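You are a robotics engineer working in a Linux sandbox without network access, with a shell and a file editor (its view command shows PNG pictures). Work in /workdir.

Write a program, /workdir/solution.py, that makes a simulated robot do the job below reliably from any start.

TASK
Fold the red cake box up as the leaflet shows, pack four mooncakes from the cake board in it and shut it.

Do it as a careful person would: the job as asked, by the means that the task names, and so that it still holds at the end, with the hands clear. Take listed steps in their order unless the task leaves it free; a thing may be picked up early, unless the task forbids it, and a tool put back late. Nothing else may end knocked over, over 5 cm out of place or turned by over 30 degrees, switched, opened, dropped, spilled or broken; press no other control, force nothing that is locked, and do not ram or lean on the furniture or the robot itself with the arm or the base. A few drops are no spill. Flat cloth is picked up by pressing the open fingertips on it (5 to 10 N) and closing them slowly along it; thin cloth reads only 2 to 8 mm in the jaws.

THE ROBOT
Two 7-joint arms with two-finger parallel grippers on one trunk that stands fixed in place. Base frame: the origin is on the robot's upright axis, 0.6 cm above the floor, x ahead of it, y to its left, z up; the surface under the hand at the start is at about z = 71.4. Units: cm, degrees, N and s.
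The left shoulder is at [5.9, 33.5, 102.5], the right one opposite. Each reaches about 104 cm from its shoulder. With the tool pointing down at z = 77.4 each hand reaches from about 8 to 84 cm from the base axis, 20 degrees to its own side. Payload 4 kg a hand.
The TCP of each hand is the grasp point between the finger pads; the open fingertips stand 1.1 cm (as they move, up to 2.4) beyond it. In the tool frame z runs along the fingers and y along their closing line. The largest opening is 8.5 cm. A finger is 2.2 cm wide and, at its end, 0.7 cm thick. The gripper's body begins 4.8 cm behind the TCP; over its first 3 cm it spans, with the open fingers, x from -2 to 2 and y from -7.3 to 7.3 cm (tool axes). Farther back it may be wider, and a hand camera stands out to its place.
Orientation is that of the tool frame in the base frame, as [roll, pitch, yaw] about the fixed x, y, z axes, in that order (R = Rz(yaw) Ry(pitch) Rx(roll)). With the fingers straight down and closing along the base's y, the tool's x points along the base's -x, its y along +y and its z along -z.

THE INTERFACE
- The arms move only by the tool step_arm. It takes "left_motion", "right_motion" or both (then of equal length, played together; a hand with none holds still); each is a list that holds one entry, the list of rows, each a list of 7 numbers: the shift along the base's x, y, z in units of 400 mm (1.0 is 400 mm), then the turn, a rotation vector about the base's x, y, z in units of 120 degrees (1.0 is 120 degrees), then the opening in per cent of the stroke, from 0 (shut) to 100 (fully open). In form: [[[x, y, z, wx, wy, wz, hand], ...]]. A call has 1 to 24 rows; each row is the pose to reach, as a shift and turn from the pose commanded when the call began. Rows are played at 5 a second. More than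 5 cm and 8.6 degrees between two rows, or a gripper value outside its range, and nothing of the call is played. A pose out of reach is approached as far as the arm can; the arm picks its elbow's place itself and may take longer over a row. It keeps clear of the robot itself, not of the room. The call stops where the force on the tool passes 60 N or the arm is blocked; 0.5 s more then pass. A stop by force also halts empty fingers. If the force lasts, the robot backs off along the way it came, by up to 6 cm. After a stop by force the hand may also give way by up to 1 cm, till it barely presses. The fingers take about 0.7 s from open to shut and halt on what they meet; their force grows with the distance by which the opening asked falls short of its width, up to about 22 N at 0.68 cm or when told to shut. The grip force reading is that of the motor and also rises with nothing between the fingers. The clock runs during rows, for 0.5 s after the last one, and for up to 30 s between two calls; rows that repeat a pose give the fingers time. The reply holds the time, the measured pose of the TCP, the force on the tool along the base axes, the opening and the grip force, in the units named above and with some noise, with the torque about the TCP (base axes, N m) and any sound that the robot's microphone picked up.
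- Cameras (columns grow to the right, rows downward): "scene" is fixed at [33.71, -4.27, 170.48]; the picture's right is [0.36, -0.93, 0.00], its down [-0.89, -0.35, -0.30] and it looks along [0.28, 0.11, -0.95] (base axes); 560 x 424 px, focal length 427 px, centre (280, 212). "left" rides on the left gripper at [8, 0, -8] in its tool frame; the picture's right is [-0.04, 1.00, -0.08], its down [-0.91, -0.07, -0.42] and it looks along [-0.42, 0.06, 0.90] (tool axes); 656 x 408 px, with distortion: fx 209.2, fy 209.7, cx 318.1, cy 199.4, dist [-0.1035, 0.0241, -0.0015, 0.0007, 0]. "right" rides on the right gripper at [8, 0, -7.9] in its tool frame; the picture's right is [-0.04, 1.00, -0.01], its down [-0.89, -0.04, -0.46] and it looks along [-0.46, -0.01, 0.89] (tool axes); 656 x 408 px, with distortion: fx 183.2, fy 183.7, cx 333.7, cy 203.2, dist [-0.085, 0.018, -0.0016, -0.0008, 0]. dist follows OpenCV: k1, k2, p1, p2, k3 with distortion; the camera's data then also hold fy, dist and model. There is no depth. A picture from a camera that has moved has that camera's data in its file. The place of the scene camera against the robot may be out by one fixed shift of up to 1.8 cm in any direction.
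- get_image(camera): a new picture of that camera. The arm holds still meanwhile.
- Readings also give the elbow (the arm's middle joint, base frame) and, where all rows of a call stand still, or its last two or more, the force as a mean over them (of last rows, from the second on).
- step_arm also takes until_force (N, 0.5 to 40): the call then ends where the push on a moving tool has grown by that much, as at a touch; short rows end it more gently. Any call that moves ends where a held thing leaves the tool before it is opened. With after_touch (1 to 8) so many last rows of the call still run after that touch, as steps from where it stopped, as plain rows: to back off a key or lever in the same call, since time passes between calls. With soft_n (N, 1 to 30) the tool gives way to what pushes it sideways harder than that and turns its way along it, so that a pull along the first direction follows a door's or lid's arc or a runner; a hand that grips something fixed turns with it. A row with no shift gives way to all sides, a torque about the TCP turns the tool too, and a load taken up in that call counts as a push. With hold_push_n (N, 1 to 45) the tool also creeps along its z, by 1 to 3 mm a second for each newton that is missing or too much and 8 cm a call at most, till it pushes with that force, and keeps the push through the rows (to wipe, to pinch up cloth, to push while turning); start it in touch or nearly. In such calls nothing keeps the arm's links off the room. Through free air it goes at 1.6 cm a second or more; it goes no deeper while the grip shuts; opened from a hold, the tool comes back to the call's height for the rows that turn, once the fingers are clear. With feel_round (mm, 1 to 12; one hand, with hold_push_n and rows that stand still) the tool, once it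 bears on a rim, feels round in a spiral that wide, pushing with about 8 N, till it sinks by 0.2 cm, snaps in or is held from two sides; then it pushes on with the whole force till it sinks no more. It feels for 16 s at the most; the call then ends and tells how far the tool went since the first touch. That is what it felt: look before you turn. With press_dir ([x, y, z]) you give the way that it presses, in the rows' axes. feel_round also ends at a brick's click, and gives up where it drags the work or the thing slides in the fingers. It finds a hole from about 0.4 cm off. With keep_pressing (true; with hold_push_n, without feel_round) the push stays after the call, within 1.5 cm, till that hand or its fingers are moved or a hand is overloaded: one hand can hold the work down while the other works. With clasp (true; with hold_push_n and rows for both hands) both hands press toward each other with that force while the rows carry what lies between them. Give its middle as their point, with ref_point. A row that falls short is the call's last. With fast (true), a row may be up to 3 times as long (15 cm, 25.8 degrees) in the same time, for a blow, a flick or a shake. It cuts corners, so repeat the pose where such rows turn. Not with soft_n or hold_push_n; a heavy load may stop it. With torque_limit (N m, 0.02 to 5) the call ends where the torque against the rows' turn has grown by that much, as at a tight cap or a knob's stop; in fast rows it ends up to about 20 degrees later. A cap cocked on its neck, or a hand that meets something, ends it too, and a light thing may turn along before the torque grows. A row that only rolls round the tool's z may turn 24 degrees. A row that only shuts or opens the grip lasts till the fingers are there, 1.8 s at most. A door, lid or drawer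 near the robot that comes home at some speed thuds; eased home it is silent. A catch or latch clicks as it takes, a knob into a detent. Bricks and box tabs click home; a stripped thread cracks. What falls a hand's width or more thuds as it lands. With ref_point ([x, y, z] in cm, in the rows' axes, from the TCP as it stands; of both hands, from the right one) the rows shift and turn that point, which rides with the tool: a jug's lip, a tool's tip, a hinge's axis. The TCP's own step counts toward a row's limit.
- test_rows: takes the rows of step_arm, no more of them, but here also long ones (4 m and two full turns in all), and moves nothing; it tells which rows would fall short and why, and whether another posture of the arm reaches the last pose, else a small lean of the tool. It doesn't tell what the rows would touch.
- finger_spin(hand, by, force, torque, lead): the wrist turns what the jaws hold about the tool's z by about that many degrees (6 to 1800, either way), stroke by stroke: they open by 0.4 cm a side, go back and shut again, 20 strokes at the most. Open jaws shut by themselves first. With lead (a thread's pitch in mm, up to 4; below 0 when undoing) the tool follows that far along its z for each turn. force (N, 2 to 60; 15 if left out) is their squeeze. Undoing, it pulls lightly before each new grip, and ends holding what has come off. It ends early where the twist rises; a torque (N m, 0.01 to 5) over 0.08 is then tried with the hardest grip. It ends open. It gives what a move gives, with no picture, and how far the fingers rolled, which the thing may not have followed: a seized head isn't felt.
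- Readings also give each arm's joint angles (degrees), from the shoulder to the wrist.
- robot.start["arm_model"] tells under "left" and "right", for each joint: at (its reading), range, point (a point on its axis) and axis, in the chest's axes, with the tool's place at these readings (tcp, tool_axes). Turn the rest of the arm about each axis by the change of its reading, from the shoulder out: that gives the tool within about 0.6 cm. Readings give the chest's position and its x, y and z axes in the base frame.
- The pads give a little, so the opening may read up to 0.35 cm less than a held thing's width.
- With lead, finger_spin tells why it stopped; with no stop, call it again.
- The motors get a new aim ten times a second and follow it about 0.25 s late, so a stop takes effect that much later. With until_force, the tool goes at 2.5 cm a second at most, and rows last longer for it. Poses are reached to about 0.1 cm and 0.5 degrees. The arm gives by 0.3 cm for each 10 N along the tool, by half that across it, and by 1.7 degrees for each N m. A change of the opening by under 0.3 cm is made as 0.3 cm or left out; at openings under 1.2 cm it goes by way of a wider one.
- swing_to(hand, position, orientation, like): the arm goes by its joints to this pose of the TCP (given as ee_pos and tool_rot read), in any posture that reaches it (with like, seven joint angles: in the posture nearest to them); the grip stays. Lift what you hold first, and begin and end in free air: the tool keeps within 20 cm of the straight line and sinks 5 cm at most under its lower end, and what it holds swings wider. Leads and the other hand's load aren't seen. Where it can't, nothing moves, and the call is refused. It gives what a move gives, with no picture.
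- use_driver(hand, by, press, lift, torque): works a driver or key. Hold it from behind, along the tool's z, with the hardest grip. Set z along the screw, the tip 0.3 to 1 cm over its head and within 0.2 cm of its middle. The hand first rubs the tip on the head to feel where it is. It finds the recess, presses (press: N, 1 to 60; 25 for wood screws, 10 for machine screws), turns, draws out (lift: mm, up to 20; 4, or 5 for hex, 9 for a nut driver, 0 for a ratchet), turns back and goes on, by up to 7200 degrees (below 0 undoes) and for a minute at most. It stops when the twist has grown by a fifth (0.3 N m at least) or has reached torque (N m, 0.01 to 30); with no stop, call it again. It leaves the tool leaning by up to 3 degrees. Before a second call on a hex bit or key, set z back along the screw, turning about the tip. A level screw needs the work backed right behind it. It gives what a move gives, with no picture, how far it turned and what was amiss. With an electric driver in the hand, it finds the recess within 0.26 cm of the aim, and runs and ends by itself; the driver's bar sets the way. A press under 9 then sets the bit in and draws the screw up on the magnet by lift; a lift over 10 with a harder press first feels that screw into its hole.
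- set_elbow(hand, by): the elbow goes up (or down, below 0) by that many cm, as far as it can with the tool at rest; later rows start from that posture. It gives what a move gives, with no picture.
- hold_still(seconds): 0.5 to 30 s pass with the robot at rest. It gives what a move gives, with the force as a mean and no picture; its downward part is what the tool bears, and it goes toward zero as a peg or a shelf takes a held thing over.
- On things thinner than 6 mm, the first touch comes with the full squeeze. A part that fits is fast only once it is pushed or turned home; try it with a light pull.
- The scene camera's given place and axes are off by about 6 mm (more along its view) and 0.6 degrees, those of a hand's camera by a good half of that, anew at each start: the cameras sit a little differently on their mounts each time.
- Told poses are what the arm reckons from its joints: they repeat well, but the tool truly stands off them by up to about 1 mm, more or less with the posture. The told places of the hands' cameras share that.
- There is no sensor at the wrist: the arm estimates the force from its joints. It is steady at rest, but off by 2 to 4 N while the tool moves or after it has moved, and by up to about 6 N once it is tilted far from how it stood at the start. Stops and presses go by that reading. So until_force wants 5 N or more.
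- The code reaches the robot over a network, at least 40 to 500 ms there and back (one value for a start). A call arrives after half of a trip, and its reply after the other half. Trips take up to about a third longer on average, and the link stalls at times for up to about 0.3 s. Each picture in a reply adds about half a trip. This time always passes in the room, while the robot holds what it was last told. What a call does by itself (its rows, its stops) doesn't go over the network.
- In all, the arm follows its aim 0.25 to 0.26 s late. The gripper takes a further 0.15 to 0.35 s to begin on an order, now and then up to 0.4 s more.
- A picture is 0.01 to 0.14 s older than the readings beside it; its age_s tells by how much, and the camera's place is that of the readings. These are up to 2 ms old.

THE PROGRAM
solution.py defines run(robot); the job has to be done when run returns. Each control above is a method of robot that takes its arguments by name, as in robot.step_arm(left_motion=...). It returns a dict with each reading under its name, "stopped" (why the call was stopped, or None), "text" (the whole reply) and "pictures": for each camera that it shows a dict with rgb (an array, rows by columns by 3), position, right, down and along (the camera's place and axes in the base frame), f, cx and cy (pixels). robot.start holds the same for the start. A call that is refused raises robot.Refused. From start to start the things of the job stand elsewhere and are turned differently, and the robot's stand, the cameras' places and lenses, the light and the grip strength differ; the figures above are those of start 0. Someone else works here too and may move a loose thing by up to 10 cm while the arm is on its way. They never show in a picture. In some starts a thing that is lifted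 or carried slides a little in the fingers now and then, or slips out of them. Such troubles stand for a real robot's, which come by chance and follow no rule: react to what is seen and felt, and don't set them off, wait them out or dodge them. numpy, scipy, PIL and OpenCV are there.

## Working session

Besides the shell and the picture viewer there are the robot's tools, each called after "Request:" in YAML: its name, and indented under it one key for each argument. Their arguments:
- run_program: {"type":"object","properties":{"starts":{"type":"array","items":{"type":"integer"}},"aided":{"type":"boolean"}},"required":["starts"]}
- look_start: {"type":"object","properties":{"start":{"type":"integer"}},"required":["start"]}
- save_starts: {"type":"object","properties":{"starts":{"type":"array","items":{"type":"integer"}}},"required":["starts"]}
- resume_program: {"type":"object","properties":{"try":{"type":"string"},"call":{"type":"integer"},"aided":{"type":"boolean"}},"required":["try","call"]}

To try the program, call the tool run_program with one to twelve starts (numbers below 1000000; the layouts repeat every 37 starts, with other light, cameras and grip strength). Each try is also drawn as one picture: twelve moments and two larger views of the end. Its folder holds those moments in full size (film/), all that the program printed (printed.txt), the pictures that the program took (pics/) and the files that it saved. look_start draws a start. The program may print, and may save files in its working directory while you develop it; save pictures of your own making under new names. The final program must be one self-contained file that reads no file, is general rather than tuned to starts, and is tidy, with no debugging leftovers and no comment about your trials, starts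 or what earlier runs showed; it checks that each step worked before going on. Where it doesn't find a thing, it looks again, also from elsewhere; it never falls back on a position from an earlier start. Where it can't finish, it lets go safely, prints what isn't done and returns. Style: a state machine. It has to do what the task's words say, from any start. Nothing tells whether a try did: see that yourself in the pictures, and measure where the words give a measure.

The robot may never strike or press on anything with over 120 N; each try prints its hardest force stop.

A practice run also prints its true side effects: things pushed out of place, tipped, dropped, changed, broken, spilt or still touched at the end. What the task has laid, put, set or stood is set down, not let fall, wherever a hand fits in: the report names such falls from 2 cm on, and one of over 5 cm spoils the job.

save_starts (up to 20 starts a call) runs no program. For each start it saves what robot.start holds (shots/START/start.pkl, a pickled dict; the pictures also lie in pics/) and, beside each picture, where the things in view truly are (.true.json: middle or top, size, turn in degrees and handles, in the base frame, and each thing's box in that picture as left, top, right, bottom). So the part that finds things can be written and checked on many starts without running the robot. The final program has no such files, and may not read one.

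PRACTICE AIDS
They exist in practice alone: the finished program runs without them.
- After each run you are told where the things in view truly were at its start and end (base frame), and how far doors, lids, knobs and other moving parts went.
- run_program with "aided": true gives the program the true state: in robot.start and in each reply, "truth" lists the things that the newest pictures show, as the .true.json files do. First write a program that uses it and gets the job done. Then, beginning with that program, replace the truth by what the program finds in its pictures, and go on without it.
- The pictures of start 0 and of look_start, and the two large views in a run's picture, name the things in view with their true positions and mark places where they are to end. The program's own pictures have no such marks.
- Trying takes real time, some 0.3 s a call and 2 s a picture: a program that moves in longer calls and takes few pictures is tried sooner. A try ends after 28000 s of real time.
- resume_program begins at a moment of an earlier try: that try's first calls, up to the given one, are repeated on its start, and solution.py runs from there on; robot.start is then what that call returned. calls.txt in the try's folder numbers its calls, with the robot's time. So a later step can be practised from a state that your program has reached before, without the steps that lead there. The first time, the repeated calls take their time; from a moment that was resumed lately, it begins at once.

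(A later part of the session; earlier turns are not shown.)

Request:
run_program:
  starts: [162,163,164,165,166,167,168,169,170,171,172,173]

```text
start 162: the program ran to its end; ended at 1133 s after 673 calls; force stops 0; side effects: none; picture: runs/109_start162/film.png
truly, at the start (base frame, cm): red cake box middle [49.0, 17.5, 73.0], turned 39.0 degrees; mooncake middle [74.1, -9.8, 75.4], turned -135.0 degrees; red cake box inside top [48.9, 17.6, 73.2], turned 39.0 degrees; mooncake middle [66.6, -16.1, 75.4], turned 43.0 degrees; mooncake middle [64.5, -8.2, 75.4], turned -112.0 degrees; mooncake middle [70.3, -1.9, 75.4], turned -38.0 degrees; red cake box back wall middle [42.5, 25.5, 73.0], turned to -0.0 degrees (shut 90.0, open 0.0); red cake box right back ear middle [50.1, 31.6, 73.0], turned to 0.0 degrees (shut 90.0, open 0.0); red cake box right side middle [56.6, 23.7, 73.0], turned to 0.0 degrees (shut 90.0, open 0.0); cake board middle [69.2, -9.4, 73.5], turned -57.0 degrees; red cake box lid middle [36.3, 33.1, 73.0], turned to 0.0 degrees (shut 90.0, open 0.0); red cake box right lid wing middle [42.9, 38.9, 73.0], turned to 0.0 degrees (shut 90.0, open 0.0); red cake box left front ear middle [48.1, 3.1, 73.0], turned to -0.0 degrees (shut 90.0, open 0.0); red cake box left back ear middle [34.9, 19.2, 73.0], turned to 0.0 degrees (shut 90.0, open 0.0); red cake box left side middle [41.4, 11.3, 73.0], turned to 0.0 degrees (shut 90.0, open 0.0); red cake box left lid wing middle [29.3, 27.7, 73.0], turned to 0.0 degrees (shut 90.0, open 0.0)
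truly, at the end (base frame, cm): red cake box middle [45.9, 11.2, 73.0], turned -80.0 degrees; red cake box inside top [46.1, 11.2, 73.2], turned -80.0 degrees; red cake box left lid wing middle [45.1, 18.3, 75.6], turned to 92.3 degrees (shut 90.0, open 0.0); red cake box left side middle [44.6, 18.7, 75.2], turned to 89.7 degrees (shut 90.0, open 0.0); red cake box right side middle [47.3, 3.6, 75.2], turned to 89.2 degrees (shut 90.0, open 0.0); red cake box right lid wing middle [47.6, 4.2, 75.6], turned to 92.4 degrees (shut 90.0, open 0.0); red cake box lid middle [46.6, 11.3, 77.2], turned to 92.9 degrees (shut 90.0, open 0.0); red cake box wall top middle [38.2, 9.8, 77.3], turned to 88.4 degrees (shut 90.0, open 0.0); red cake box lid flap middle [39.0, 10.0, 75.4], turned to 86.7 degrees (shut 90.0, open 0.0); red cake box inner wall middle [38.6, 9.9, 75.2], turned to 90.6 degrees (shut 90.0, open 0.0); red cake box front wall middle [37.9, 9.8, 75.2], turned to 89.3 degrees (shut 90.0, open 0.0); red cake box back wall middle [54.1, 12.6, 75.2], turned to 87.7 degrees (shut 90.0, open 0.0); cake board middle [69.2, -9.4, 73.5], turned -57.0 degrees
truly, parts that move: red cake box back wall turns from 90 (shut) to 0 (open) degrees: -0 at the start, -0.6 to 90.6 on the way, 87.7 at the end; red cake box right back ear turns from 90 (shut) to 0 (open) degrees: 0 at the start, -46.6 to 158.9 on the way, 89.4 at the end; red cake box right side turns from 90 (shut) to 0 (open) degrees: 0 at the start, 0 to 151.3 on the way, 89.2 at the end; red cake box lid turns from 90 (shut) to 0 (open) degrees: 0 at the start, -0.9 to 92.9 on the way, 92.9 at the end; red cake box right lid wing turns from 90 (shut) to 0 (open) degrees: 0 at the start, 0 to 160.1 on the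 way, 92.4 at the end; red cake box left front ear turns from 90 (shut) to 0 (open) degrees: -0 at the start, -62.5 to 158.6 on the way, 89.5 at the end; red cake box left back ear turns from 90 (shut) to 0 (open) degrees: 0 at the start, -62.4 to 160.8 on the way, 89.5 at the end; red cake box left side turns from 90 (shut) to 0 (open) degrees: 0 at the start, 0 to 155.8 on the way, 89.7 at the end
The box is folded, packed and shut.

start 163: the program ran to its end; ended at 1443 s after 696 calls; force stops 0; side effects: none; picture: runs/109_start163/film.png
truly, at the start (base frame, cm): red cake box middle [53.7, 18.7, 72.9], turned -61.0 degrees; mooncake middle [58.8, -10.7, 75.1], turned 23.0 degrees; red cake box inside top [53.8, 18.7, 73.0], turned -61.0 degrees; mooncake middle [54.5, -16.5, 75.1], turned -153.0 degrees; mooncake middle [60.1, -19.4, 75.1], turned 116.0 degrees; mooncake middle [67.5, -9.9, 75.1], turned -42.0 degrees; red cake box front wall middle [44.7, 13.6, 72.9], turned to -0.0 degrees (shut 90.0, open 0.0); red cake box left side middle [48.9, 27.2, 72.9], turned to 0.0 degrees (shut 90.0, open 0.0); red cake box wall top middle [42.5, 12.4, 72.9], turned to 0.0 degrees (shut 90.0, open 0.0); red cake box right side middle [58.5, 10.1, 72.9], turned to 0.0 degrees (shut 90.0, open 0.0); red cake box left front ear middle [39.7, 22.1, 72.9], turned to -0.0 degrees (shut 90.0, open 0.0); red cake box back wall middle [62.7, 23.7, 72.9], turned to -0.0 degrees (shut 90.0, open 0.0); red cake box inner wall middle [40.4, 11.2, 72.9], turned to 0.0 degrees (shut 90.0, open 0.0); red cake box right front ear middle [49.3, 5.0, 72.9], turned to -0.0 degrees (shut 90.0, open 0.0); cake board middle [61.0, -14.1, 73.3], turned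 -120.0 degrees; red cake box left back ear middle [57.9, 32.2, 72.9], turned to 0.0 degrees (shut 90.0, open 0.0)
truly, at the end (base frame, cm): red cake box middle [47.4, 11.1, 72.9], turned -81.0 degrees; red cake box inside top [47.5, 11.2, 73.0], turned -81.0 degrees; red cake box left lid wing middle [46.8, 18.2, 75.5], turned to 93.4 degrees (shut 90.0, open 0.0); red cake box left side middle [46.2, 18.7, 75.0], turned to 89.9 degrees (shut 90.0, open 0.0); red cake box right side middle [48.5, 3.5, 75.0], turned to 89.2 degrees (shut 90.0, open 0.0); red cake box right lid wing middle [48.9, 4.1, 75.5], turned to 92.1 degrees (shut 90.0, open 0.0); cake board middle [61.0, -14.1, 73.3], turned -120.0 degrees; red cake box lid middle [48.1, 11.2, 77.1], turned to 93.4 degrees (shut 90.0, open 0.0); red cake box wall top middle [39.6, 10.0, 77.2], turned to 88.6 degrees (shut 90.0, open 0.0); red cake box lid flap middle [40.4, 10.1, 75.3], turned to 86.0 degrees (shut 90.0, open 0.0); red cake box inner wall middle [40.0, 10.0, 75.1], turned to 90.5 degrees (shut 90.0, open 0.0); red cake box front wall middle [39.3, 9.9, 75.0], turned to 89.3 degrees (shut 90.0, open 0.0); red cake box back wall middle [55.6, 12.4, 75.0], turned to 87.1 degrees (shut 90.0, open 0.0)
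truly, parts that move: red cake box front wall turns from 90 (shut) to 0 (open) degrees: -0 at the start, -0 to 90.9 on the way, 89.3 at the end; red cake box left side turns from 90 (shut) to 0 (open) degrees: 0 at the start, 0 to 147.9 on the way, 89.9 at the end; red cake box wall top turns from 90 (shut) to 0 (open) degrees: 0 at the start, 0 to 98.6 on the way, 88.6 at the end; red cake box right side turns from 90 (shut) to 0 (open) degrees: 0 at the start, 0 to 154.2 on the way, 89.2 at the end; red cake box left front ear turns from 90 (shut) to 0 (open) degrees: -0 at the start, -33.3 to 159 on the way, 89.5 at the end; red cake box back wall turns from 90 (shut) to 0 (open) degrees: -0 at the start, -0.1 to 90.6 on the way, 87.1 at the end; red cake box inner wall turns from 90 (shut) to 0 (open) degrees: 0 at the start, 0 to 99.5 on the way, 90.5 at the end; red cake box right front ear turns from 90 (shut) to 0 (open) degrees: -0 at the start, -57.6 to 160.7 on the way, 89.5 at the end
Setback at "roll the inner wall in": the inner wall has not locked
The box is folded, packed and shut.

start 164: the program ran to its end; ended at 1091 s after 654 calls; force stops 0; side effects: none; picture: runs/109_start164/film.png
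truly, at the start (base frame, cm): red cake box middle [47.3, 8.1, 72.0], turned 45.0 degrees; mooncake middle [50.0, -12.2, 74.4], turned -55.0 degrees; red cake box inside top [47.1, 8.2, 72.2], turned 45.0 degrees; mooncake middle [42.7, -13.8, 74.4], turned -25.0 degrees; mooncake middle [48.9, -20.9, 74.4], turned 13.0 degrees; mooncake middle [40.1, -22.8, 74.4], turned 91.0 degrees; red cake box right side middle [54.2, 15.0, 72.0], turned to 0.0 degrees (shut 90.0, open 0.0); red cake box right front ear middle [61.6, 7.5, 72.0], turned to -0.0 degrees (shut 90.0, open 0.0); red cake box front wall middle [54.5, 0.7, 72.0], turned to -0.0 degrees (shut 90.0, open 0.0); red cake box right back ear middle [47.0, 22.3, 72.0], turned to 0.0 degrees (shut 90.0, open 0.0); red cake box wall top middle [56.3, -1.0, 72.0], turned to -0.0 degrees (shut 90.0, open 0.0); red cake box back wall middle [40.0, 15.4, 72.0], turned to -0.0 degrees (shut 90.0, open 0.0); red cake box inner wall middle [58.0, -2.8, 72.0], turned to 0.0 degrees (shut 90.0, open 0.0); red cake box left side middle [40.3, 1.2, 72.0], turned to 0.0 degrees (shut 90.0, open 0.0); cake board middle [45.6, -17.6, 72.5], turned 169.0 degrees; red cake box left front ear middle [47.7, -6.3, 72.0], turned to -0.0 degrees (shut 90.0, open 0.0)
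truly, at the end (base frame, cm): red cake box middle [47.0, 8.8, 72.0], turned -86.0 degrees; red cake box inside top [47.2, 8.8, 72.2], turned -86.0 degrees; cake board middle [45.6, -17.6, 72.5], turned 169.0 degrees; red cake box left lid wing middle [47.0, 16.0, 74.6], turned to 92.2 degrees (shut 90.0, open 0.0); red cake box left side middle [46.5, 16.5, 74.2], turned to 89.9 degrees (shut 90.0, open 0.0); red cake box right side middle [47.5, 1.2, 74.2], turned to 89.2 degrees (shut 90.0, open 0.0); red cake box right lid wing middle [47.9, 1.7, 74.6], turned to 90.7 degrees (shut 90.0, open 0.0); red cake box lid middle [47.7, 8.9, 76.2], turned to 93.0 degrees (shut 90.0, open 0.0); red cake box wall top middle [39.2, 8.3, 76.3], turned to 89.9 degrees (shut 90.0, open 0.0); red cake box lid flap middle [40.0, 8.4, 74.4], turned to 86.6 degrees (shut 90.0, open 0.0); red cake box inner wall middle [39.6, 8.3, 74.2], turned to 89.1 degrees (shut 90.0, open 0.0); red cake box front wall middle [38.9, 8.3, 74.2], turned to 89.3 degrees (shut 90.0, open 0.0); red cake box back wall middle [55.3, 9.4, 74.2], turned to 87.6 degrees (shut 90.0, open 0.0)
truly, parts that move: red cake box right side turns from 90 (shut) to 0 (open) degrees: 0 at the start, 0 to 153.6 on the way, 89.2 at the end; red cake box right front ear turns from 90 (shut) to 0 (open) degrees: -0 at the start, -54.9 to 158.9 on the way, 89.5 at the end; red cake box front wall turns from 90 (shut) to 0 (open) degrees: -0 at the start, -0 to 90.6 on the way, 89.3 at the end; red cake box right back ear turns from 90 (shut) to 0 (open) degrees: 0 at the start, -54.9 to 160.5 on the way, 89.3 at the end; red cake box wall top turns from 90 (shut) to 0 (open) degrees: -0 at the start, -0 to 98.1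 on the way, 89.9 at the end; red cake box back wall turns from 90 (shut) to 0 (open) degrees: -0 at the start, -0.6 to 90.6 on the way, 87.6 at the end; red cake box inner wall turns from 90 (shut) to 0 (open) degrees: 0 at the start, 0 to 107.8 on the way, 89.1 at the end; red cake box left side turns from 90 (shut) to 0 (open) degrees: 0 at the start, 0 to 156.8 on the way, 89.9 at the end
The box is folded, packed and shut.

start 165: the program ran to its end; ended at 1302 s after 657 calls; force stops 0; side effects: none; picture: runs/109_start165/film.png
truly, at the start (base frame, cm): red cake box middle [47.8, -0.9, 72.0], turned -66.0 degrees; mooncake middle [47.7, -30.3, 74.3], turned 81.0 degrees; red cake box inside top [48.0, -0.9, 72.1], turned -66.0 degrees; mooncake middle [54.2, -28.4, 74.3], turned -63.0 degrees; mooncake middle [51.4, -40.0, 74.3], turned 77.0 degrees; mooncake middle [58.1, -37.9, 74.3], turned -26.0 degrees; red cake box front wall middle [38.4, -5.2, 72.0], turned to -0.0 degrees (shut 90.0, open 0.0); red cake box wall top middle [36.1, -6.2, 72.0], turned to -0.0 degrees (shut 90.0, open 0.0); red cake box inner wall middle [33.9, -7.2, 72.0], turned to 0.0 degrees (shut 90.0, open 0.0); red cake box left front ear middle [34.2, 3.7, 72.0], turned to -0.0 degrees (shut 90.0, open 0.0); cake board middle [53.1, -35.4, 72.4], turned -169.0 degrees; red cake box left side middle [43.8, 8.0, 72.0], turned to 0.0 degrees (shut 90.0, open 0.0); red cake box right front ear middle [42.2, -14.2, 72.0], turned to -0.0 degrees (shut 90.0, open 0.0); red cake box right side middle [51.8, -9.9, 72.0], turned to 0.0 degrees (shut 90.0, open 0.0); red cake box back wall middle [57.2, 3.3, 72.0], turned to -0.0 degrees (shut 90.0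, open 0.0); red cake box left back ear middle [53.2, 12.2, 72.0], turned to 0.0 degrees (shut 90.0, open 0.0)
truly, at the end (base frame, cm): red cake box middle [54.1, 2.6, 72.0], turned -85.0 degrees; red cake box inside top [54.3, 2.6, 72.1], turned -85.0 degrees; red cake box left lid wing middle [54.0, 9.7, 74.7], turned to 92.3 degrees (shut 90.0, open 0.0); red cake box right lid wing middle [55.2, -4.6, 74.7], turned to 91.1 degrees (shut 90.0, open 0.0); red cake box left side middle [53.5, 10.1, 74.1], turned to 90.9 degrees (shut 90.0, open 0.0); red cake box right side middle [54.8, -5.1, 74.1], turned to 89.9 degrees (shut 90.0, open 0.0); red cake box lid middle [54.9, 2.6, 76.3], turned to 92.6 degrees (shut 90.0, open 0.0); red cake box wall top middle [46.3, 1.9, 76.3], turned to 85.8 degrees (shut 90.0, open 0.0); cake board middle [53.1, -35.4, 72.4], turned -169.0 degrees; red cake box lid flap middle [47.1, 2.0, 74.7], turned to 86.7 degrees (shut 90.0, open 0.0); red cake box inner wall middle [46.7, 1.9, 74.2], turned to 93.2 degrees (shut 90.0, open 0.0); red cake box front wall middle [46.0, 1.9, 74.1], turned to 89.3 degrees (shut 90.0, open 0.0); red cake box back wall middle [62.4, 3.3, 74.1], turned to 87.0 degrees (shut 90.0, open 0.0)
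truly, parts that move: red cake box front wall turns from 90 (shut) to 0 (open) degrees: -0 at the start, -0 to 90.8 on the way, 89.3 at the end; red cake box wall top turns from 90 (shut) to 0 (open) degrees: -0 at the start, -0 to 89.3 on the way, 85.8 at the end; red cake box inner wall turns from 90 (shut) to 0 (open) degrees: 0 at the start, 0 to 137.2 on the way, 93.2 at the end; red cake box left front ear turns from 90 (shut) to 0 (open) degrees: -0 at the start, -66.8 to 159 on the way, 89.6 at the end; red cake box left side turns from 90 (shut) to 0 (open) degrees: 0 at the start, 0 to 157 on the way, 90.9 at the end; red cake box right front ear turns from 90 (shut) to 0 (open) degrees: -0 at the start, -58.4 to 156.1 on the way, 89.5 at the end; red cake box right side turns from 90 (shut) to 0 (open) degrees: 0 at the start, 0 to 154.5 on the way, 89.9 at the end; red cake box back wall turns from 90 (shut) to 0 (open) degrees: -0 at the start, -0.6 to 90.7 on the way, 87 at the end
The box is folded, packed and shut.

start 166: the program ran to its end; ended at 2557 s after 1805 calls; force stops 0; side effects: mooncake broken; mooncake was let fall 2 cm into its place; picture: runs/109_start166/film.png
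truly, at the start (base frame, cm): red cake box middle [55.1, 5.8, 72.1], turned -116.0 degrees; mooncake middle [64.8, -29.5, 74.4], turned -26.0 degrees; red cake box inside top [55.2, 5.8, 72.3], turned -116.0 degrees; mooncake middle [53.8, -31.3, 74.4], turned 52.0 degrees; mooncake middle [61.1, -22.9, 74.4], turned 24.0 degrees; mooncake middle [51.8, -24.7, 74.4], turned 12.0 degrees; cake board middle [58.1, -27.1, 72.6], turned 9.0 degrees; red cake box front wall middle [45.8, 10.5, 72.1], turned to -0.0 degrees (shut 90.0, open 0.0); red cake box left side middle [59.5, 14.6, 72.1], turned to 0.0 degrees (shut 90.0, open 0.0); red cake box right side middle [50.7, -2.9, 72.1], turned to 0.0 degrees (shut 90.0, open 0.0); red cake box wall top middle [43.6, 11.6, 72.1], turned to -0.0 degrees (shut 90.0, open 0.0); red cake box back wall middle [64.3, 1.2, 72.1], turned to -0.0 degrees (shut 90.0, open 0.0); red cake box left front ear middle [50.0, 19.3, 72.1], turned to -0.0 degrees (shut 90.0, open 0.0); red cake box inner wall middle [41.4, 12.7, 72.1], turned to 0.0 degrees (shut 90.0, open 0.0); red cake box right front ear middle [41.3, 1.8, 72.1], turned to -0.0 degrees (shut 90.0, open 0.0); red cake box left back ear middle [68.6, 10.0, 72.1], turned to 0.0 degrees (shut 90.0, open 0.0)
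truly, at the end (base frame, cm): red cake box middle [52.8, 6.2, 72.1], turned -89.0 degrees; mooncake middle [56.2, 3.0, 74.7], turned 2.0 degrees; red cake box inside top [53.0, 6.2, 72.3], turned -89.0 degrees; mooncake middle [59.4, -16.7, 73.9], turned 13.0 degrees; mooncake middle [56.3, 9.6, 73.6], turned 57.0 degrees; mooncake middle [49.8, 9.4, 73.6], turned -27.0 degrees; cake board middle [58.4, -27.8, 72.6], turned 8.0 degrees; red cake box right lid wing middle [70.1, -0.6, 80.7], turned to 91.4 degrees (shut 90.0, open 0.0); red cake box right side middle [53.0, -1.4, 74.3], turned to 89.6 degrees (shut 90.0, open 0.0); red cake box right back ear middle [60.7, 1.2, 74.3], turned to 89.8 degrees (shut 90.0, open 0.0); red cake box lid middle [70.6, 6.6, 79.2], turned to -0.2 degrees (shut 90.0, open 0.0); red cake box back wall middle [62.7, 6.4, 73.4], turned to 36.1 degrees (shut 90.0, open 0.0); red cake box lid flap middle [77.1, 6.7, 85.3], turned to 45.1 degrees (shut 90.0, open 0.0); red cake box wall top middle [45.0, 6.1, 76.4], turned to 89.9 degrees (shut 90.0, open 0.0); red cake box inner wall middle [45.3, 6.1, 74.3], turned to 89.1 degrees (shut 90.0, open 0.0); red cake box front wall middle [44.6, 6.1, 74.3], turned to 89.3 degrees (shut 90.0, open 0.0)
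truly, parts that move: red cake box front wall turns from 90 (shut) to 0 (open) degrees: -0 at the start, -0 to 90.7 on the way, 89.3 at the end; red cake box left side turns from 90 (shut) to 0 (open) degrees: 0 at the start, 0 to 154.4 on the way, 89.9 at the end; red cake box right side turns from 90 (shut) to 0 (open) degrees: 0 at the start, 0 to 155.4 on the way, 89.6 at the end; red cake box wall top turns from 90 (shut) to 0 (open) degrees: -0 at the start, -0 to 93.8 on the way, 89.9 at the end; red cake box back wall turns from 90 (shut) to 0 (open) degrees: -0 at the start, -0.6 to 81.2 on the way, 36.1 at the end; red cake box left front ear turns from 90 (shut) to 0 (open) degrees: -0 at the start, -58 to 158.5 on the way, 89.5 at the end; red cake box inner wall turns from 90 (shut) to 0 (open) degrees: 0 at the start, 0 to 135.5 on the way, 89.1 at the end; red cake box right front ear turns from 90 (shut) to 0 (open) degrees: -0 at the start, -61.4 to 156.8 on the way, 89.5 at the end
Setback at "pack the cakes": the cake is not between the fingers
Setback at "pack the cakes": the cake is not between the fingers
Setback at "pack the cakes": the cake slips out of a firm grip
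Setback at "pack the cakes": the cake slips out of a firm grip
Setback at "pack the cakes": the cake slips out of a firm grip
Setback at "pack the cakes": the cake slips out of a firm grip
Setback at "pack the cakes": the cake slips out of a firm grip
Not done: pack the cakes; shut the lid

start 167: the program ran to its end; ended at 1114 s after 639 calls; force stops 0; side effects: none; picture: runs/109_start167/film.png
truly, at the start (base frame, cm): red cake box middle [50.7, 28.6, 71.2], turned -40.0 degrees; mooncake middle [60.1, -12.8, 73.5], turned -153.0 degrees; red cake box inside top [50.8, 28.8, 71.3], turned -40.0 degrees; mooncake middle [53.3, 1.5, 73.5], turned -74.0 degrees; mooncake middle [59.5, -4.2, 73.5], turned 59.0 degrees; mooncake middle [49.9, -8.4, 73.5], turned 18.0 degrees; red cake box back wall middle [57.3, 36.5, 71.2], turned to -0.0 degrees (shut 90.0, open 0.0); red cake box left back ear middle [49.8, 42.8, 71.2], turned to 0.0 degrees (shut 90.0, open 0.0); red cake box left side middle [43.2, 35.0, 71.2], turned to 0.0 degrees (shut 90.0, open 0.0); red cake box right back ear middle [64.8, 30.2, 71.2], turned to 0.0 degrees (shut 90.0, open 0.0); red cake box right side middle [58.2, 22.3, 71.2], turned to 0.0 degrees (shut 90.0, open 0.0); red cake box lid middle [63.7, 44.0, 71.2], turned to 0.0 degrees (shut 90.0, open 0.0); red cake box front wall middle [44.0, 20.8, 71.2], turned to -0.0 degrees (shut 90.0, open 0.0); red cake box left lid wing middle [57.1, 49.9, 71.2], turned to 0.0 degrees (shut 90.0, open 0.0); red cake box left front ear middle [36.4, 26.9, 71.2], turned to -0.0 degrees (shut 90.0, open 0.0); red cake box wall top middle [42.4, 18.9, 71.2], turned to -0.0 degrees (shut 90.0, open 0.0)
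truly, at the end (base frame, cm): red cake box middle [45.2, 19.0, 71.2], turned -95.0 degrees; red cake box inside top [45.3, 19.0, 71.3], turned -95.0 degrees; red cake box right lid wing middle [44.9, 11.9, 73.8], turned to 92.1 degrees (shut 90.0, open 0.0); red cake box right side middle [44.5, 11.4, 73.3], turned to 89.7 degrees (shut 90.0, open 0.0); red cake box left lid wing middle [46.2, 26.1, 73.8], turned to 92.8 degrees (shut 90.0, open 0.0); red cake box left side middle [45.9, 26.7, 73.3], turned to 90.2 degrees (shut 90.0, open 0.0); cake board middle [56.0, -5.8, 71.6], turned -103.0 degrees; red cake box lid middle [45.9, 19.0, 75.5], turned to 93.0 degrees (shut 90.0, open 0.0); red cake box wall top middle [37.3, 19.8, 75.5], turned to 86.4 degrees (shut 90.0, open 0.0); red cake box lid flap middle [38.2, 19.7, 73.8], turned to 86.4 degrees (shut 90.0, open 0.0); red cake box inner wall middle [37.7, 19.7, 73.4], turned to 92.6 degrees (shut 90.0, open 0.0); red cake box front wall middle [37.0, 19.8, 73.3], turned to 89.3 degrees (shut 90.0, open 0.0); red cake box back wall middle [53.4, 18.3, 73.3], turned to 87.1 degrees (shut 90.0, open 0.0); cake box leaflet middle [87.8, 33.1, 84.3], turned -90.0 degrees
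truly, parts that move: red cake box back wall turns from 90 (shut) to 0 (open) degrees: -0 at the start, -0.5 to 90.6 on the way, 87.1 at the end; red cake box left back ear turns from 90 (shut) to 0 (open) degrees: 0 at the start, -67.5 to 159.9 on the way, 89.4 at the end; red cake box left side turns from 90 (shut) to 0 (open) degrees: 0 at the start, 0 to 157.3 on the way, 90.2 at the end; red cake box right back ear turns from 90 (shut) to 0 (open) degrees: 0 at the start, -61 to 160.9 on the way, 89.3 at the end; red cake box right side turns from 90 (shut) to 0 (open) degrees: 0 at the start, 0 to 155.3 on the way, 89.7 at the end; red cake box lid turns from 90 (shut) to 0 (open) degrees: 0 at the start, -0.9 to 93 on the way, 93 at the end; red cake box front wall turns from 90 (shut) to 0 (open) degrees: -0 at the start, -0 to 90.7 on the way, 89.3 at the end; red cake box left lid wing turns from 90 (shut) to 0 (open) degrees: 0 at the start, 0 to 160.2 on the way, 92.8 at the end
The box is folded, packed and shut.

start 168: the program ran to its end; ended at 1285 s after 713 calls; force stops 0; side effects: none; picture: runs/109_start168/film.png
truly, at the start (base frame, cm): red cake box middle [56.3, 16.8, 72.2], turned -64.0 degrees; mooncake middle [63.4, -8.1, 74.7], turned -156.0 degrees; red cake box inside top [56.4, 16.9, 72.4], turned -64.0 degrees; mooncake middle [64.9, -15.5, 74.7], turned -2.0 degrees; mooncake middle [55.5, -13.2, 74.7], turned 67.0 degrees; mooncake middle [56.1, -5.2, 74.7], turned 60.0 degrees; red cake box front wall middle [47.0, 12.3, 72.2], turned to -0.0 degrees (shut 90.0, open 0.0); red cake box left side middle [52.0, 25.6, 72.2], turned to 0.0 degrees (shut 90.0, open 0.0); red cake box wall top middle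 [44.7, 11.2, 72.2], turned to 0.0 degrees (shut 90.0, open 0.0); red cake box left front ear middle [42.5, 21.0, 72.2], turned to -0.0 degrees (shut 90.0, open 0.0); red cake box inner wall middle [42.5, 10.1, 72.2], turned to 0.0 degrees (shut 90.0, open 0.0); red cake box right side middle [60.5, 7.9, 72.2], turned to 0.0 degrees (shut 90.0, open 0.0); red cake box right front ear middle [51.1, 3.4, 72.2], turned to -0.0 degrees (shut 90.0, open 0.0); red cake box back wall middle [65.6, 21.3, 72.2], turned to -0.0 degrees (shut 90.0, open 0.0); red cake box left back ear middle [61.2, 30.1, 72.2], turned to 0.0 degrees (shut 90.0, open 0.0); red cake box right back ear middle [69.8, 12.4, 72.2], turned to 0.0 degrees (shut 90.0, open 0.0)
truly, at the end (base frame, cm): red cake box middle [46.8, 11.9, 72.2], turned -85.0 degrees; red cake box inside top [47.0, 11.9, 72.4], turned -85.0 degrees; red cake box right lid wing middle [47.7, 4.7, 74.9], turned to 89.9 degrees (shut 90.0, open 0.0); red cake box left lid wing middle [46.6, 19.0, 74.9], turned to 92.9 degrees (shut 90.0, open 0.0); red cake box right side middle [47.4, 4.2, 74.4], turned to 89.0 degrees (shut 90.0, open 0.0); red cake box left side middle [46.2, 19.5, 74.4], turned to 90.1 degrees (shut 90.0, open 0.0); cake board middle [60.4, -10.8, 72.7], turned -172.0 degrees; red cake box lid middle [47.5, 11.9, 76.6], turned to 91.8 degrees (shut 90.0, open 0.0); red cake box wall top middle [39.0, 11.3, 76.5], turned to 86.3 degrees (shut 90.0, open 0.0); red cake box lid flap middle [39.8, 11.3, 74.9], turned to 87.7 degrees (shut 90.0, open 0.0); red cake box inner wall middle [39.4, 11.3, 74.4], turned to 92.7 degrees (shut 90.0, open 0.0); red cake box front wall middle [38.7, 11.2, 74.4], turned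 to 89.3 degrees (shut 90.0, open 0.0); red cake box back wall middle [55.0, 12.5, 74.4], turned to 87.8 degrees (shut 90.0, open 0.0)
truly, parts that move: red cake box front wall turns from 90 (shut) to 0 (open) degrees: -0 at the start, -0 to 90.7 on the way, 89.3 at the end; red cake box left side turns from 90 (shut) to 0 (open) degrees: 0 at the start, 0 to 154.7 on the way, 90.1 at the end; red cake box wall top turns from 90 (shut) to 0 (open) degrees: 0 at the start, 0 to 90.1 on the way, 86.3 at the end; red cake box left front ear turns from 90 (shut) to 0 (open) degrees: -0 at the start, -59.1 to 159.4 on the way, 89.5 at the end; red cake box inner wall turns from 90 (shut) to 0 (open) degrees: 0 at the start, 0 to 132.3 on the way, 92.7 at the end; red cake box right side turns from 90 (shut) to 0 (open) degrees: 0 at the start, 0 to 151.2 on the way, 89 at the end; red cake box right front ear turns from 90 (shut) to 0 (open) degrees: -0 at the start, -46.7 to 156.5 on the way, 89.5 at the end; red cake box back wall turns from 90 (shut) to 0 (open) degrees: -0 at the start, -0.5 to 90.6 on the way, 87.8 at the end
The box is folded, packed and shut.

start 169: the program ran to its end; ended at 1361 s after 745 calls; force stops 0; side effects: none; picture: runs/109_start169/film.png
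truly, at the start (base frame, cm): red cake box middle [53.5, 0.3, 71.7], turned -69.0 degrees; mooncake middle [49.8, -31.0, 74.1], turned 31.0 degrees; red cake box inside top [53.7, 0.4, 71.8], turned -69.0 degrees; mooncake middle [47.7, -20.6, 74.1], turned 11.0 degrees; mooncake middle [59.9, -28.0, 74.1], turned -124.0 degrees; mooncake middle [57.5, -21.7, 74.1], turned -175.0 degrees; red cake box left side middle [50.0, 9.5, 71.7], turned to 0.0 degrees (shut 90.0, open 0.0); red cake box left front ear middle [40.2, 5.7, 71.7], turned to -0.0 degrees (shut 90.0, open 0.0); cake board middle [54.2, -24.4, 72.1], turned -88.0 degrees; red cake box front wall middle [43.9, -3.4, 71.7], turned to -0.0 degrees (shut 90.0, open 0.0); red cake box wall top middle [41.5, -4.3, 71.7], turned to -0.0 degrees (shut 90.0, open 0.0); red cake box inner wall middle [39.3, -5.2, 71.7], turned to 0.0 degrees (shut 90.0, open 0.0); red cake box left back ear middle [59.6, 13.1, 71.7], turned to 0.0 degrees (shut 90.0, open 0.0); red cake box back wall middle [63.1, 4.0, 71.7], turned to -0.0 degrees (shut 90.0, open 0.0); red cake box right side middle [57.0, -8.8, 71.7], turned to 0.0 degrees (shut 90.0, open 0.0); red cake box right front ear middle [47.2, -12.6, 71.7], turned to -0.0 degrees (shut 90.0, open 0.0)
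truly, at the end (base frame, cm): red cake box middle [52.3, 6.7, 71.7], turned -87.0 degrees; red cake box inside top [52.5, 6.7, 71.8], turned -87.0 degrees; red cake box right lid wing middle [53.1, -0.4, 74.4], turned to 92.5 degrees (shut 90.0, open 0.0); red cake box right side middle [52.7, -1.0, 73.8], turned to 89.1 degrees (shut 90.0, open 0.0); red cake box left lid wing middle [52.4, 13.8, 74.4], turned to 92.5 degrees (shut 90.0, open 0.0); red cake box left side middle [51.9, 14.3, 73.8], turned to 90.3 degrees (shut 90.0, open 0.0); cake board middle [54.2, -24.4, 72.1], turned -88.0 degrees; red cake box right front ear middle [44.7, 1.3, 73.9], turned to 89.5 degrees (shut 90.0, open 0.0); red cake box lid middle [53.0, 6.7, 76.0], turned to 92.7 degrees (shut 90.0, open 0.0); red cake box wall top middle [44.5, 6.3, 76.0], turned to 86.7 degrees (shut 90.0, open 0.0); red cake box lid flap middle [45.3, 6.4, 74.3], turned to 86.6 degrees (shut 90.0, open 0.0); red cake box inner wall middle [44.9, 6.3, 73.9], turned to 92.4 degrees (shut 90.0, open 0.0); red cake box front wall middle [44.1, 6.3, 73.8], turned to 89.3 degrees (shut 90.0, open 0.0); red cake box back wall middle [60.6, 7.1, 73.8], turned to 87.0 degrees (shut 90.0, open 0.0)
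truly, parts that move: red cake box left side turns from 90 (shut) to 0 (open) degrees: 0 at the start, 0 to 156.6 on the way, 90.3 at the end; red cake box left front ear turns from 90 (shut) to 0 (open) degrees: -0 at the start, -65.3 to 159.9 on the way, 89.5 at the end; red cake box front wall turns from 90 (shut) to 0 (open) degrees: -0 at the start, -0 to 90.6 on the way, 89.3 at the end; red cake box wall top turns from 90 (shut) to 0 (open) degrees: -0 at the start, -0 to 90.2 on the way, 86.7 at the end; red cake box inner wall turns from 90 (shut) to 0 (open) degrees: 0 at the start, 0 to 118.5 on the way, 92.4 at the end; red cake box left back ear turns from 90 (shut) to 0 (open) degrees: 0 at the start, -65.2 to 159.8 on the way, 89.4 at the end; red cake box back wall turns from 90 (shut) to 0 (open) degrees: -0 at the start, -0.2 to 90.6 on the way, 87 at the end; red cake box right side turns from 90 (shut) to 0 (open) degrees: 0 at the start, 0 to 156 on the way, 89.1 at the end
Setback at "pack the cakes": the cake is not between the fingers
The box is folded, packed and shut.

start 170: the program ran to its end; ended at 1048 s after 613 calls; force stops 0; side effects: none; picture: runs/109_start170/film.png
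truly, at the start (base frame, cm): red cake box middle [42.4, 16.8, 72.7], turned -63.0 degrees; mooncake middle [59.0, -12.9, 75.0], turned -167.0 degrees; red cake box inside top [42.5, 16.8, 72.8], turned -63.0 degrees; mooncake middle [47.4, -21.2, 75.0], turned 109.0 degrees; mooncake middle [58.8, -21.7, 75.0], turned -94.0 degrees; mooncake middle [50.2, -11.3, 75.0], turned 164.0 degrees; cake board middle [53.5, -16.4, 73.1], turned -92.0 degrees; red cake box right side middle [46.8, 8.0, 72.7], turned to 0.0 degrees (shut 90.0, open 0.0); red cake box front wall middle [33.1, 12.1, 72.7], turned to -0.0 degrees (shut 90.0, open 0.0); red cake box back wall middle [51.6, 21.4, 72.7], turned to -0.0 degrees (shut 90.0, open 0.0); red cake box right front ear middle [37.4, 3.3, 72.7], turned to -0.0 degrees (shut 90.0, open 0.0); red cake box right back ear middle [55.9, 12.7, 72.7], turned to 0.0 degrees (shut 90.0, open 0.0); red cake box wall top middle [30.9, 11.0, 72.7], turned to 0.0 degrees (shut 90.0, open 0.0); red cake box left side middle [37.9, 25.5, 72.7], turned to 0.0 degrees (shut 90.0, open 0.0); red cake box inner wall middle [28.7, 9.9, 72.7], turned to 0.0 degrees (shut 90.0, open 0.0); red cake box left front ear middle [28.5, 20.8, 72.7], turned to -0.0 degrees (shut 90.0, open 0.0)
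truly, at the end (base frame, cm): red cake box inside top [44.8, 11.3, 72.8], turned -79.0 degrees; red cake box left lid wing middle [43.7, 18.3, 75.2], turned to 92.9 degrees (shut 90.0, open 0.0); red cake box left side middle [43.1, 18.7, 74.8], turned to 90.8 degrees (shut 90.0, open 0.0); red cake box right side middle [46.1, 3.7, 74.8], turned to 89.7 degrees (shut 90.0, open 0.0); red cake box right lid wing middle [46.4, 4.4, 75.2], turned to 92.3 degrees (shut 90.0, open 0.0); cake board middle [53.5, -16.4, 73.1], turned -92.0 degrees; red cake box wall top middle [36.9, 9.8, 77.0], turned to 87.6 degrees (shut 90.0, open 0.0); red cake box lid middle [45.3, 11.4, 76.8], turned to 93.8 degrees (shut 90.0, open 0.0); red cake box lid flap middle [37.7, 9.9, 75.0], turned to 85.7 degrees (shut 90.0, open 0.0); red cake box inner wall middle [37.3, 9.8, 74.9], turned to 91.4 degrees (shut 90.0, open 0.0); red cake box front wall middle [36.6, 9.7, 74.8], turned to 89.3 degrees (shut 90.0, open 0.0); red cake box back wall middle [52.7, 12.9, 74.8], turned to 87.1 degrees (shut 90.0, open 0.0)
truly, parts that move: red cake box right side turns from 90 (shut) to 0 (open) degrees: 0 at the start, 0 to 156 on the way, 89.7 at the end; red cake box front wall turns from 90 (shut) to 0 (open) degrees: -0 at the start, -0 to 90.8 on the way, 89.3 at the end; red cake box back wall turns from 90 (shut) to 0 (open) degrees: -0 at the start, -1 to 90.6 on the way, 87.1 at the end; red cake box right front ear turns from 90 (shut) to 0 (open) degrees: -0 at the start, -63.5 to 157.3 on the way, 89.5 at the end; red cake box right back ear turns from 90 (shut) to 0 (open) degrees: 0 at the start, -63.4 to 159.5 on the way, 89.3 at the end; red cake box wall top turns from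 90 (shut) to 0 (open) degrees: 0 at the start, 0 to 91.5 on the way, 87.6 at the end; red cake box left side turns from 90 (shut) to 0 (open) degrees: 0 at the start, 0 to 157.4 on the way, 90.8 at the end; red cake box inner wall turns from 90 (shut) to 0 (open) degrees: 0 at the start, 0 to 136.2 on the way, 91.4 at the end
The box is folded, packed and shut.

start 171: the program ran to its end; ended at 1068 s after 633 calls; force stops 0; side effects: none; picture: runs/109_start171/film.png
truly, at the start (base frame, cm): red cake box middle [50.2, 20.2, 71.6], turned -25.0 degrees; mooncake middle [69.9, -19.9, 73.9], turned 136.0 degrees; red cake box inside top [50.3, 20.4, 71.8], turned -25.0 degrees; mooncake middle [64.5, -12.6, 73.9], turned 108.0 degrees; mooncake middle [63.0, -23.8, 73.9], turned 147.0 degrees; mooncake middle [58.6, -17.6, 73.9], turned -10.0 degrees; red cake box right side middle [59.1, 16.0, 71.6], turned to 0.0 degrees (shut 90.0, open 0.0); red cake box right back ear middle [63.4, 25.3, 71.6], turned to 0.0 degrees (shut 90.0, open 0.0); red cake box back wall middle [54.6, 29.5, 71.6], turned to -0.0 degrees (shut 90.0, open 0.0); red cake box right front ear middle [54.5, 6.5, 71.6], turned to -0.0 degrees (shut 90.0, open 0.0); red cake box front wall middle [45.8, 10.9, 71.6], turned to -0.0 degrees (shut 90.0, open 0.0); red cake box right lid wing middle [66.9, 34.9, 71.6], turned to 0.0 degrees (shut 90.0, open 0.0); red cake box lid middle [58.8, 38.4, 71.6], turned to 0.0 degrees (shut 90.0, open 0.0); red cake box left side middle [41.3, 24.4, 71.6], turned to 0.0 degrees (shut 90.0, open 0.0); cake board middle [64.6, -16.7, 72.1], turned 35.0 degrees; red cake box left back ear middle [45.7, 33.7, 71.6], turned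 to 0.0 degrees (shut 90.0, open 0.0)
truly, at the end (base frame, cm): red cake box middle [47.3, 8.0, 71.6], turned -89.0 degrees; red cake box inside top [47.5, 8.0, 71.8], turned -89.0 degrees; red cake box left side middle [47.1, 15.6, 73.8], turned to 90.7 degrees (shut 90.0, open 0.0); red cake box left lid wing middle [47.6, 15.2, 74.1], turned to 92.0 degrees (shut 90.0, open 0.0); red cake box right side middle [47.5, 0.4, 73.8], turned to 89.7 degrees (shut 90.0, open 0.0); red cake box right lid wing middle [47.9, 0.9, 74.1], turned to 91.1 degrees (shut 90.0, open 0.0); red cake box lid middle [48.0, 8.0, 75.7], turned to 94.3 degrees (shut 90.0, open 0.0); red cake box wall top middle [39.4, 7.8, 75.9], turned to 86.7 degrees (shut 90.0, open 0.0); cake board middle [64.6, -16.7, 72.1], turned 35.0 degrees; red cake box lid flap middle [40.3, 7.9, 73.8], turned to 85.2 degrees (shut 90.0, open 0.0); red cake box inner wall middle [39.8, 7.8, 73.8], turned to 92.3 degrees (shut 90.0, open 0.0); red cake box front wall middle [39.1, 7.8, 73.8], turned to 89.3 degrees (shut 90.0, open 0.0); red cake box back wall middle [55.6, 8.2, 73.8], turned to 87.1 degrees (shut 90.0, open 0.0)
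truly, parts that move: red cake box right side turns from 90 (shut) to 0 (open) degrees: 0 at the start, 0 to 154.9 on the way, 89.7 at the end; red cake box right back ear turns from 90 (shut) to 0 (open) degrees: 0 at the start, -59.7 to 160.2 on the way, 89.3 at the end; red cake box back wall turns from 90 (shut) to 0 (open) degrees: -0 at the start, -1 to 90.6 on the way, 87.1 at the end; red cake box right front ear turns from 90 (shut) to 0 (open) degrees: -0 at the start, -59.7 to 157.9 on the way, 89.5 at the end; red cake box front wall turns from 90 (shut) to 0 (open) degrees: -0 at the start, -0 to 90.8 on the way, 89.3 at the end; red cake box right lid wing turns from 90 (shut) to 0 (open) degrees: 0 at the start, 0 to 158.8 on the way, 91.1 at the end; red cake box lid turns from 90 (shut) to 0 (open) degrees: 0 at the start, -0.9 to 94.3 on the way, 94.3 at the end; red cake box left side turns from 90 (shut) to 0 (open) degrees: 0 at the start, 0 to 156.9 on the way, 90.7 at the end
The box is folded, packed and shut.

start 172: the program ran to its end; ended at 1084 s after 629 calls; force stops 0; side effects: none; picture: runs/109_start172/film.png
truly, at the start (base frame, cm): red cake box middle [51.6, 24.7, 72.2], turned -45.0 degrees; mooncake middle [63.5, -8.0, 74.5], turned 3.0 degrees; red cake box inside top [51.7, 24.8, 72.3], turned -45.0 degrees; mooncake middle [62.7, -18.2, 74.5], turned -31.0 degrees; mooncake middle [54.4, -6.3, 74.5], turned 115.0 degrees; mooncake middle [53.5, -15.2, 74.5], turned 15.0 degrees; red cake box front wall middle [44.3, 17.4, 72.2], turned to -0.0 degrees (shut 90.0, open 0.0); red cake box right side middle [58.5, 17.7, 72.2], turned to 0.0 degrees (shut 90.0, open 0.0); red cake box wall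 top middle [42.5, 15.6, 72.2], turned to -0.0 degrees (shut 90.0, open 0.0); red cake box right front ear middle [51.0, 10.3, 72.2], turned to -0.0 degrees (shut 90.0, open 0.0); red cake box inner wall middle [40.7, 13.9, 72.2], turned to 0.0 degrees (shut 90.0, open 0.0); red cake box left side middle [44.7, 31.6, 72.2], turned to 0.0 degrees (shut 90.0, open 0.0); red cake box left front ear middle [37.2, 24.2, 72.2], turned to -0.0 degrees (shut 90.0, open 0.0); red cake box back wall middle [58.9, 31.9, 72.2], turned to -0.0 degrees (shut 90.0, open 0.0); red cake box right back ear middle [65.8, 24.9, 72.2], turned to 0.0 degrees (shut 90.0, open 0.0); cake board middle [57.8, -12.2, 72.6], turned -178.0 degrees
truly, at the end (base frame, cm): red cake box middle [45.7, 12.2, 72.2], turned -83.0 degrees; red cake box inside top [45.9, 12.2, 72.3], turned -83.0 degrees; red cake box left lid wing middle [45.2, 19.3, 74.8], turned to 92.1 degrees (shut 90.0, open 0.0); red cake box right lid wing middle [47.1, 5.1, 74.8], turned to 89.5 degrees (shut 90.0, open 0.0); red cake box left side middle [44.7, 19.8, 74.4], turned to 90.1 degrees (shut 90.0, open 0.0); red cake box right side middle [46.7, 4.6, 74.4], turned to 89.1 degrees (shut 90.0, open 0.0); cake board middle [57.8, -12.2, 72.6], turned -178.0 degrees; red cake box lid middle [46.4, 12.3, 76.5], turned to 93.0 degrees (shut 90.0, open 0.0); red cake box wall top middle [37.9, 11.2, 76.5], turned to 89.3 degrees (shut 90.0, open 0.0); red cake box lid flap middle [38.8, 11.3, 74.8], turned to 86.4 degrees (shut 90.0, open 0.0); red cake box inner wall middle [38.3, 11.2, 74.4], turned to 89.7 degrees (shut 90.0, open 0.0); red cake box front wall middle [37.6, 11.2, 74.4], turned to 89.3 degrees (shut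 90.0, open 0.0); red cake box back wall middle [53.9, 13.3, 74.4], turned to 87.1 degrees (shut 90.0, open 0.0)
truly, parts that move: red cake box front wall turns from 90 (shut) to 0 (open) degrees: -0 at the start, -0 to 90.7 on the way, 89.3 at the end; red cake box right side turns from 90 (shut) to 0 (open) degrees: 0 at the start, 0 to 156.1 on the way, 89.1 at the end; red cake box wall top turns from 90 (shut) to 0 (open) degrees: -0 at the start, -0 to 98.1 on the way, 89.3 at the end; red cake box right front ear turns from 90 (shut) to 0 (open) degrees: -0 at the start, -63.7 to 157.8 on the way, 89.5 at the end; red cake box inner wall turns from 90 (shut) to 0 (open) degrees: 0 at the start, 0 to 106.4 on the way, 89.7 at the end; red cake box left side turns from 90 (shut) to 0 (open) degrees: 0 at the start, 0 to 157.6 on the way, 90.1 at the end; red cake box left front ear turns from 90 (shut) to 0 (open) degrees: -0 at the start, -68.7 to 159.1 on the way, 89.5 at the end; red cake box back wall turns from 90 (shut) to 0 (open) degrees: -0 at the start, -0.5 to 90.7 on the way, 87.1 at the end
The box is folded, packed and shut.

start 173: the program ran to its end; ended at 1296 s after 756 calls; force stops 0; side effects: none; picture: runs/109_start173/film.png
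truly, at the start (base frame, cm): red cake box middle [51.5, 2.8, 73.0], turned -93.0 degrees; mooncake middle [48.3, -29.9, 75.3], turned 56.0 degrees; red cake box inside top [51.6, 2.8, 73.2], turned -93.0 degrees; mooncake middle [58.2, -24.0, 75.3], turned -143.0 degrees; mooncake middle [53.5, -19.5, 75.3], turned 38.0 degrees; mooncake middle [58.4, -32.4, 75.3], turned -10.0 degrees; red cake box left front ear middle [41.5, 13.2, 73.0], turned to -0.0 degrees (shut 90.0, open 0.0); red cake box front wall middle [41.1, 3.4, 73.0], turned to -0.0 degrees (shut 90.0, open 0.0); red cake box left side middle [52.0, 12.6, 73.0], turned to 0.0 degrees (shut 90.0, open 0.0); red cake box wall top middle [38.7, 3.5, 73.0], turned to 0.0 degrees (shut 90.0, open 0.0); red cake box inner wall middle [36.2, 3.6, 73.0], turned to 0.0 degrees (shut 90.0, open 0.0); cake board middle [55.5, -25.5, 73.5], turned 78.0 degrees; red cake box right front ear middle [40.4, -6.4, 73.0], turned to -0.0 degrees (shut 90.0, open 0.0); red cake box right side middle [50.9, -7.0, 73.0], turned to 0.0 degrees (shut 90.0, open 0.0); red cake box left back ear middle [62.3, 11.9, 73.0], turned to 0.0 degrees (shut 90.0, open 0.0); red cake box back wall middle [61.8, 2.2, 73.0], turned to -0.0 degrees (shut 90.0, open 0.0)
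truly, at the end (base frame, cm): red cake box inside top [54.8, 3.7, 73.2], turned -89.0 degrees; red cake box left side middle [54.5, 11.4, 75.2], turned to 89.3 degrees (shut 90.0, open 0.0); cake board middle [55.5, -25.5, 73.5], turned 78.0 degrees; red cake box left lid wing middle [54.9, 10.8, 75.5], turned to 92.6 degrees (shut 90.0, open 0.0); red cake box right side middle [54.8, -4.0, 75.2], turned to 89.2 degrees (shut 90.0, open 0.0); red cake box right lid wing middle [55.1, -3.4, 75.5], turned to 92.4 degrees (shut 90.0, open 0.0); red cake box lid middle [55.2, 3.7, 77.2], turned to 92.3 degrees (shut 90.0, open 0.0); red cake box wall top middle [46.8, 3.6, 77.3], turned to 89.9 degrees (shut 90.0, open 0.0); red cake box lid flap middle [47.6, 3.6, 75.3], turned to 87.6 degrees (shut 90.0, open 0.0); red cake box inner wall middle [47.2, 3.6, 75.2], turned to 89.2 degrees (shut 90.0, open 0.0); red cake box front wall middle [46.5, 3.6, 75.2], turned to 89.3 degrees (shut 90.0, open 0.0); red cake box back wall middle [62.9, 3.9, 75.2], turned to 88.8 degrees (shut 90.0, open 0.0)
truly, parts that move: red cake box left front ear turns from 90 (shut) to 0 (open) degrees: -0 at the start, -63.5 to 158 on the way, 89.5 at the end; red cake box front wall turns from 90 (shut) to 0 (open) degrees: -0 at the start, -0 to 90.9 on the way, 89.3 at the end; red cake box left side turns from 90 (shut) to 0 (open) degrees: 0 at the start, 0 to 156 on the way, 89.3 at the end; red cake box wall top turns from 90 (shut) to 0 (open) degrees: 0 at the start, 0 to 97.6 on the way, 89.9 at the end; red cake box inner wall turns from 90 (shut) to 0 (open) degrees: 0 at the start, 0 to 102.1 on the way, 89.2 at the end; red cake box right front ear turns from 90 (shut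) to 0 (open) degrees: -0 at the start, -59.4 to 159.1 on the way, 89.5 at the end; red cake box right side turns from 90 (shut) to 0 (open) degrees: 0 at the start, 0 to 154.8 on the way, 89.2 at the end; red cake box left back ear turns from 90 (shut) to 0 (open) degrees: 0 at the start, -63.4 to 159.6 on the way, 89.5 at the end
Setback at "roll the inner wall in": the inner wall has not locked
The box is folded, packed and shut.
```

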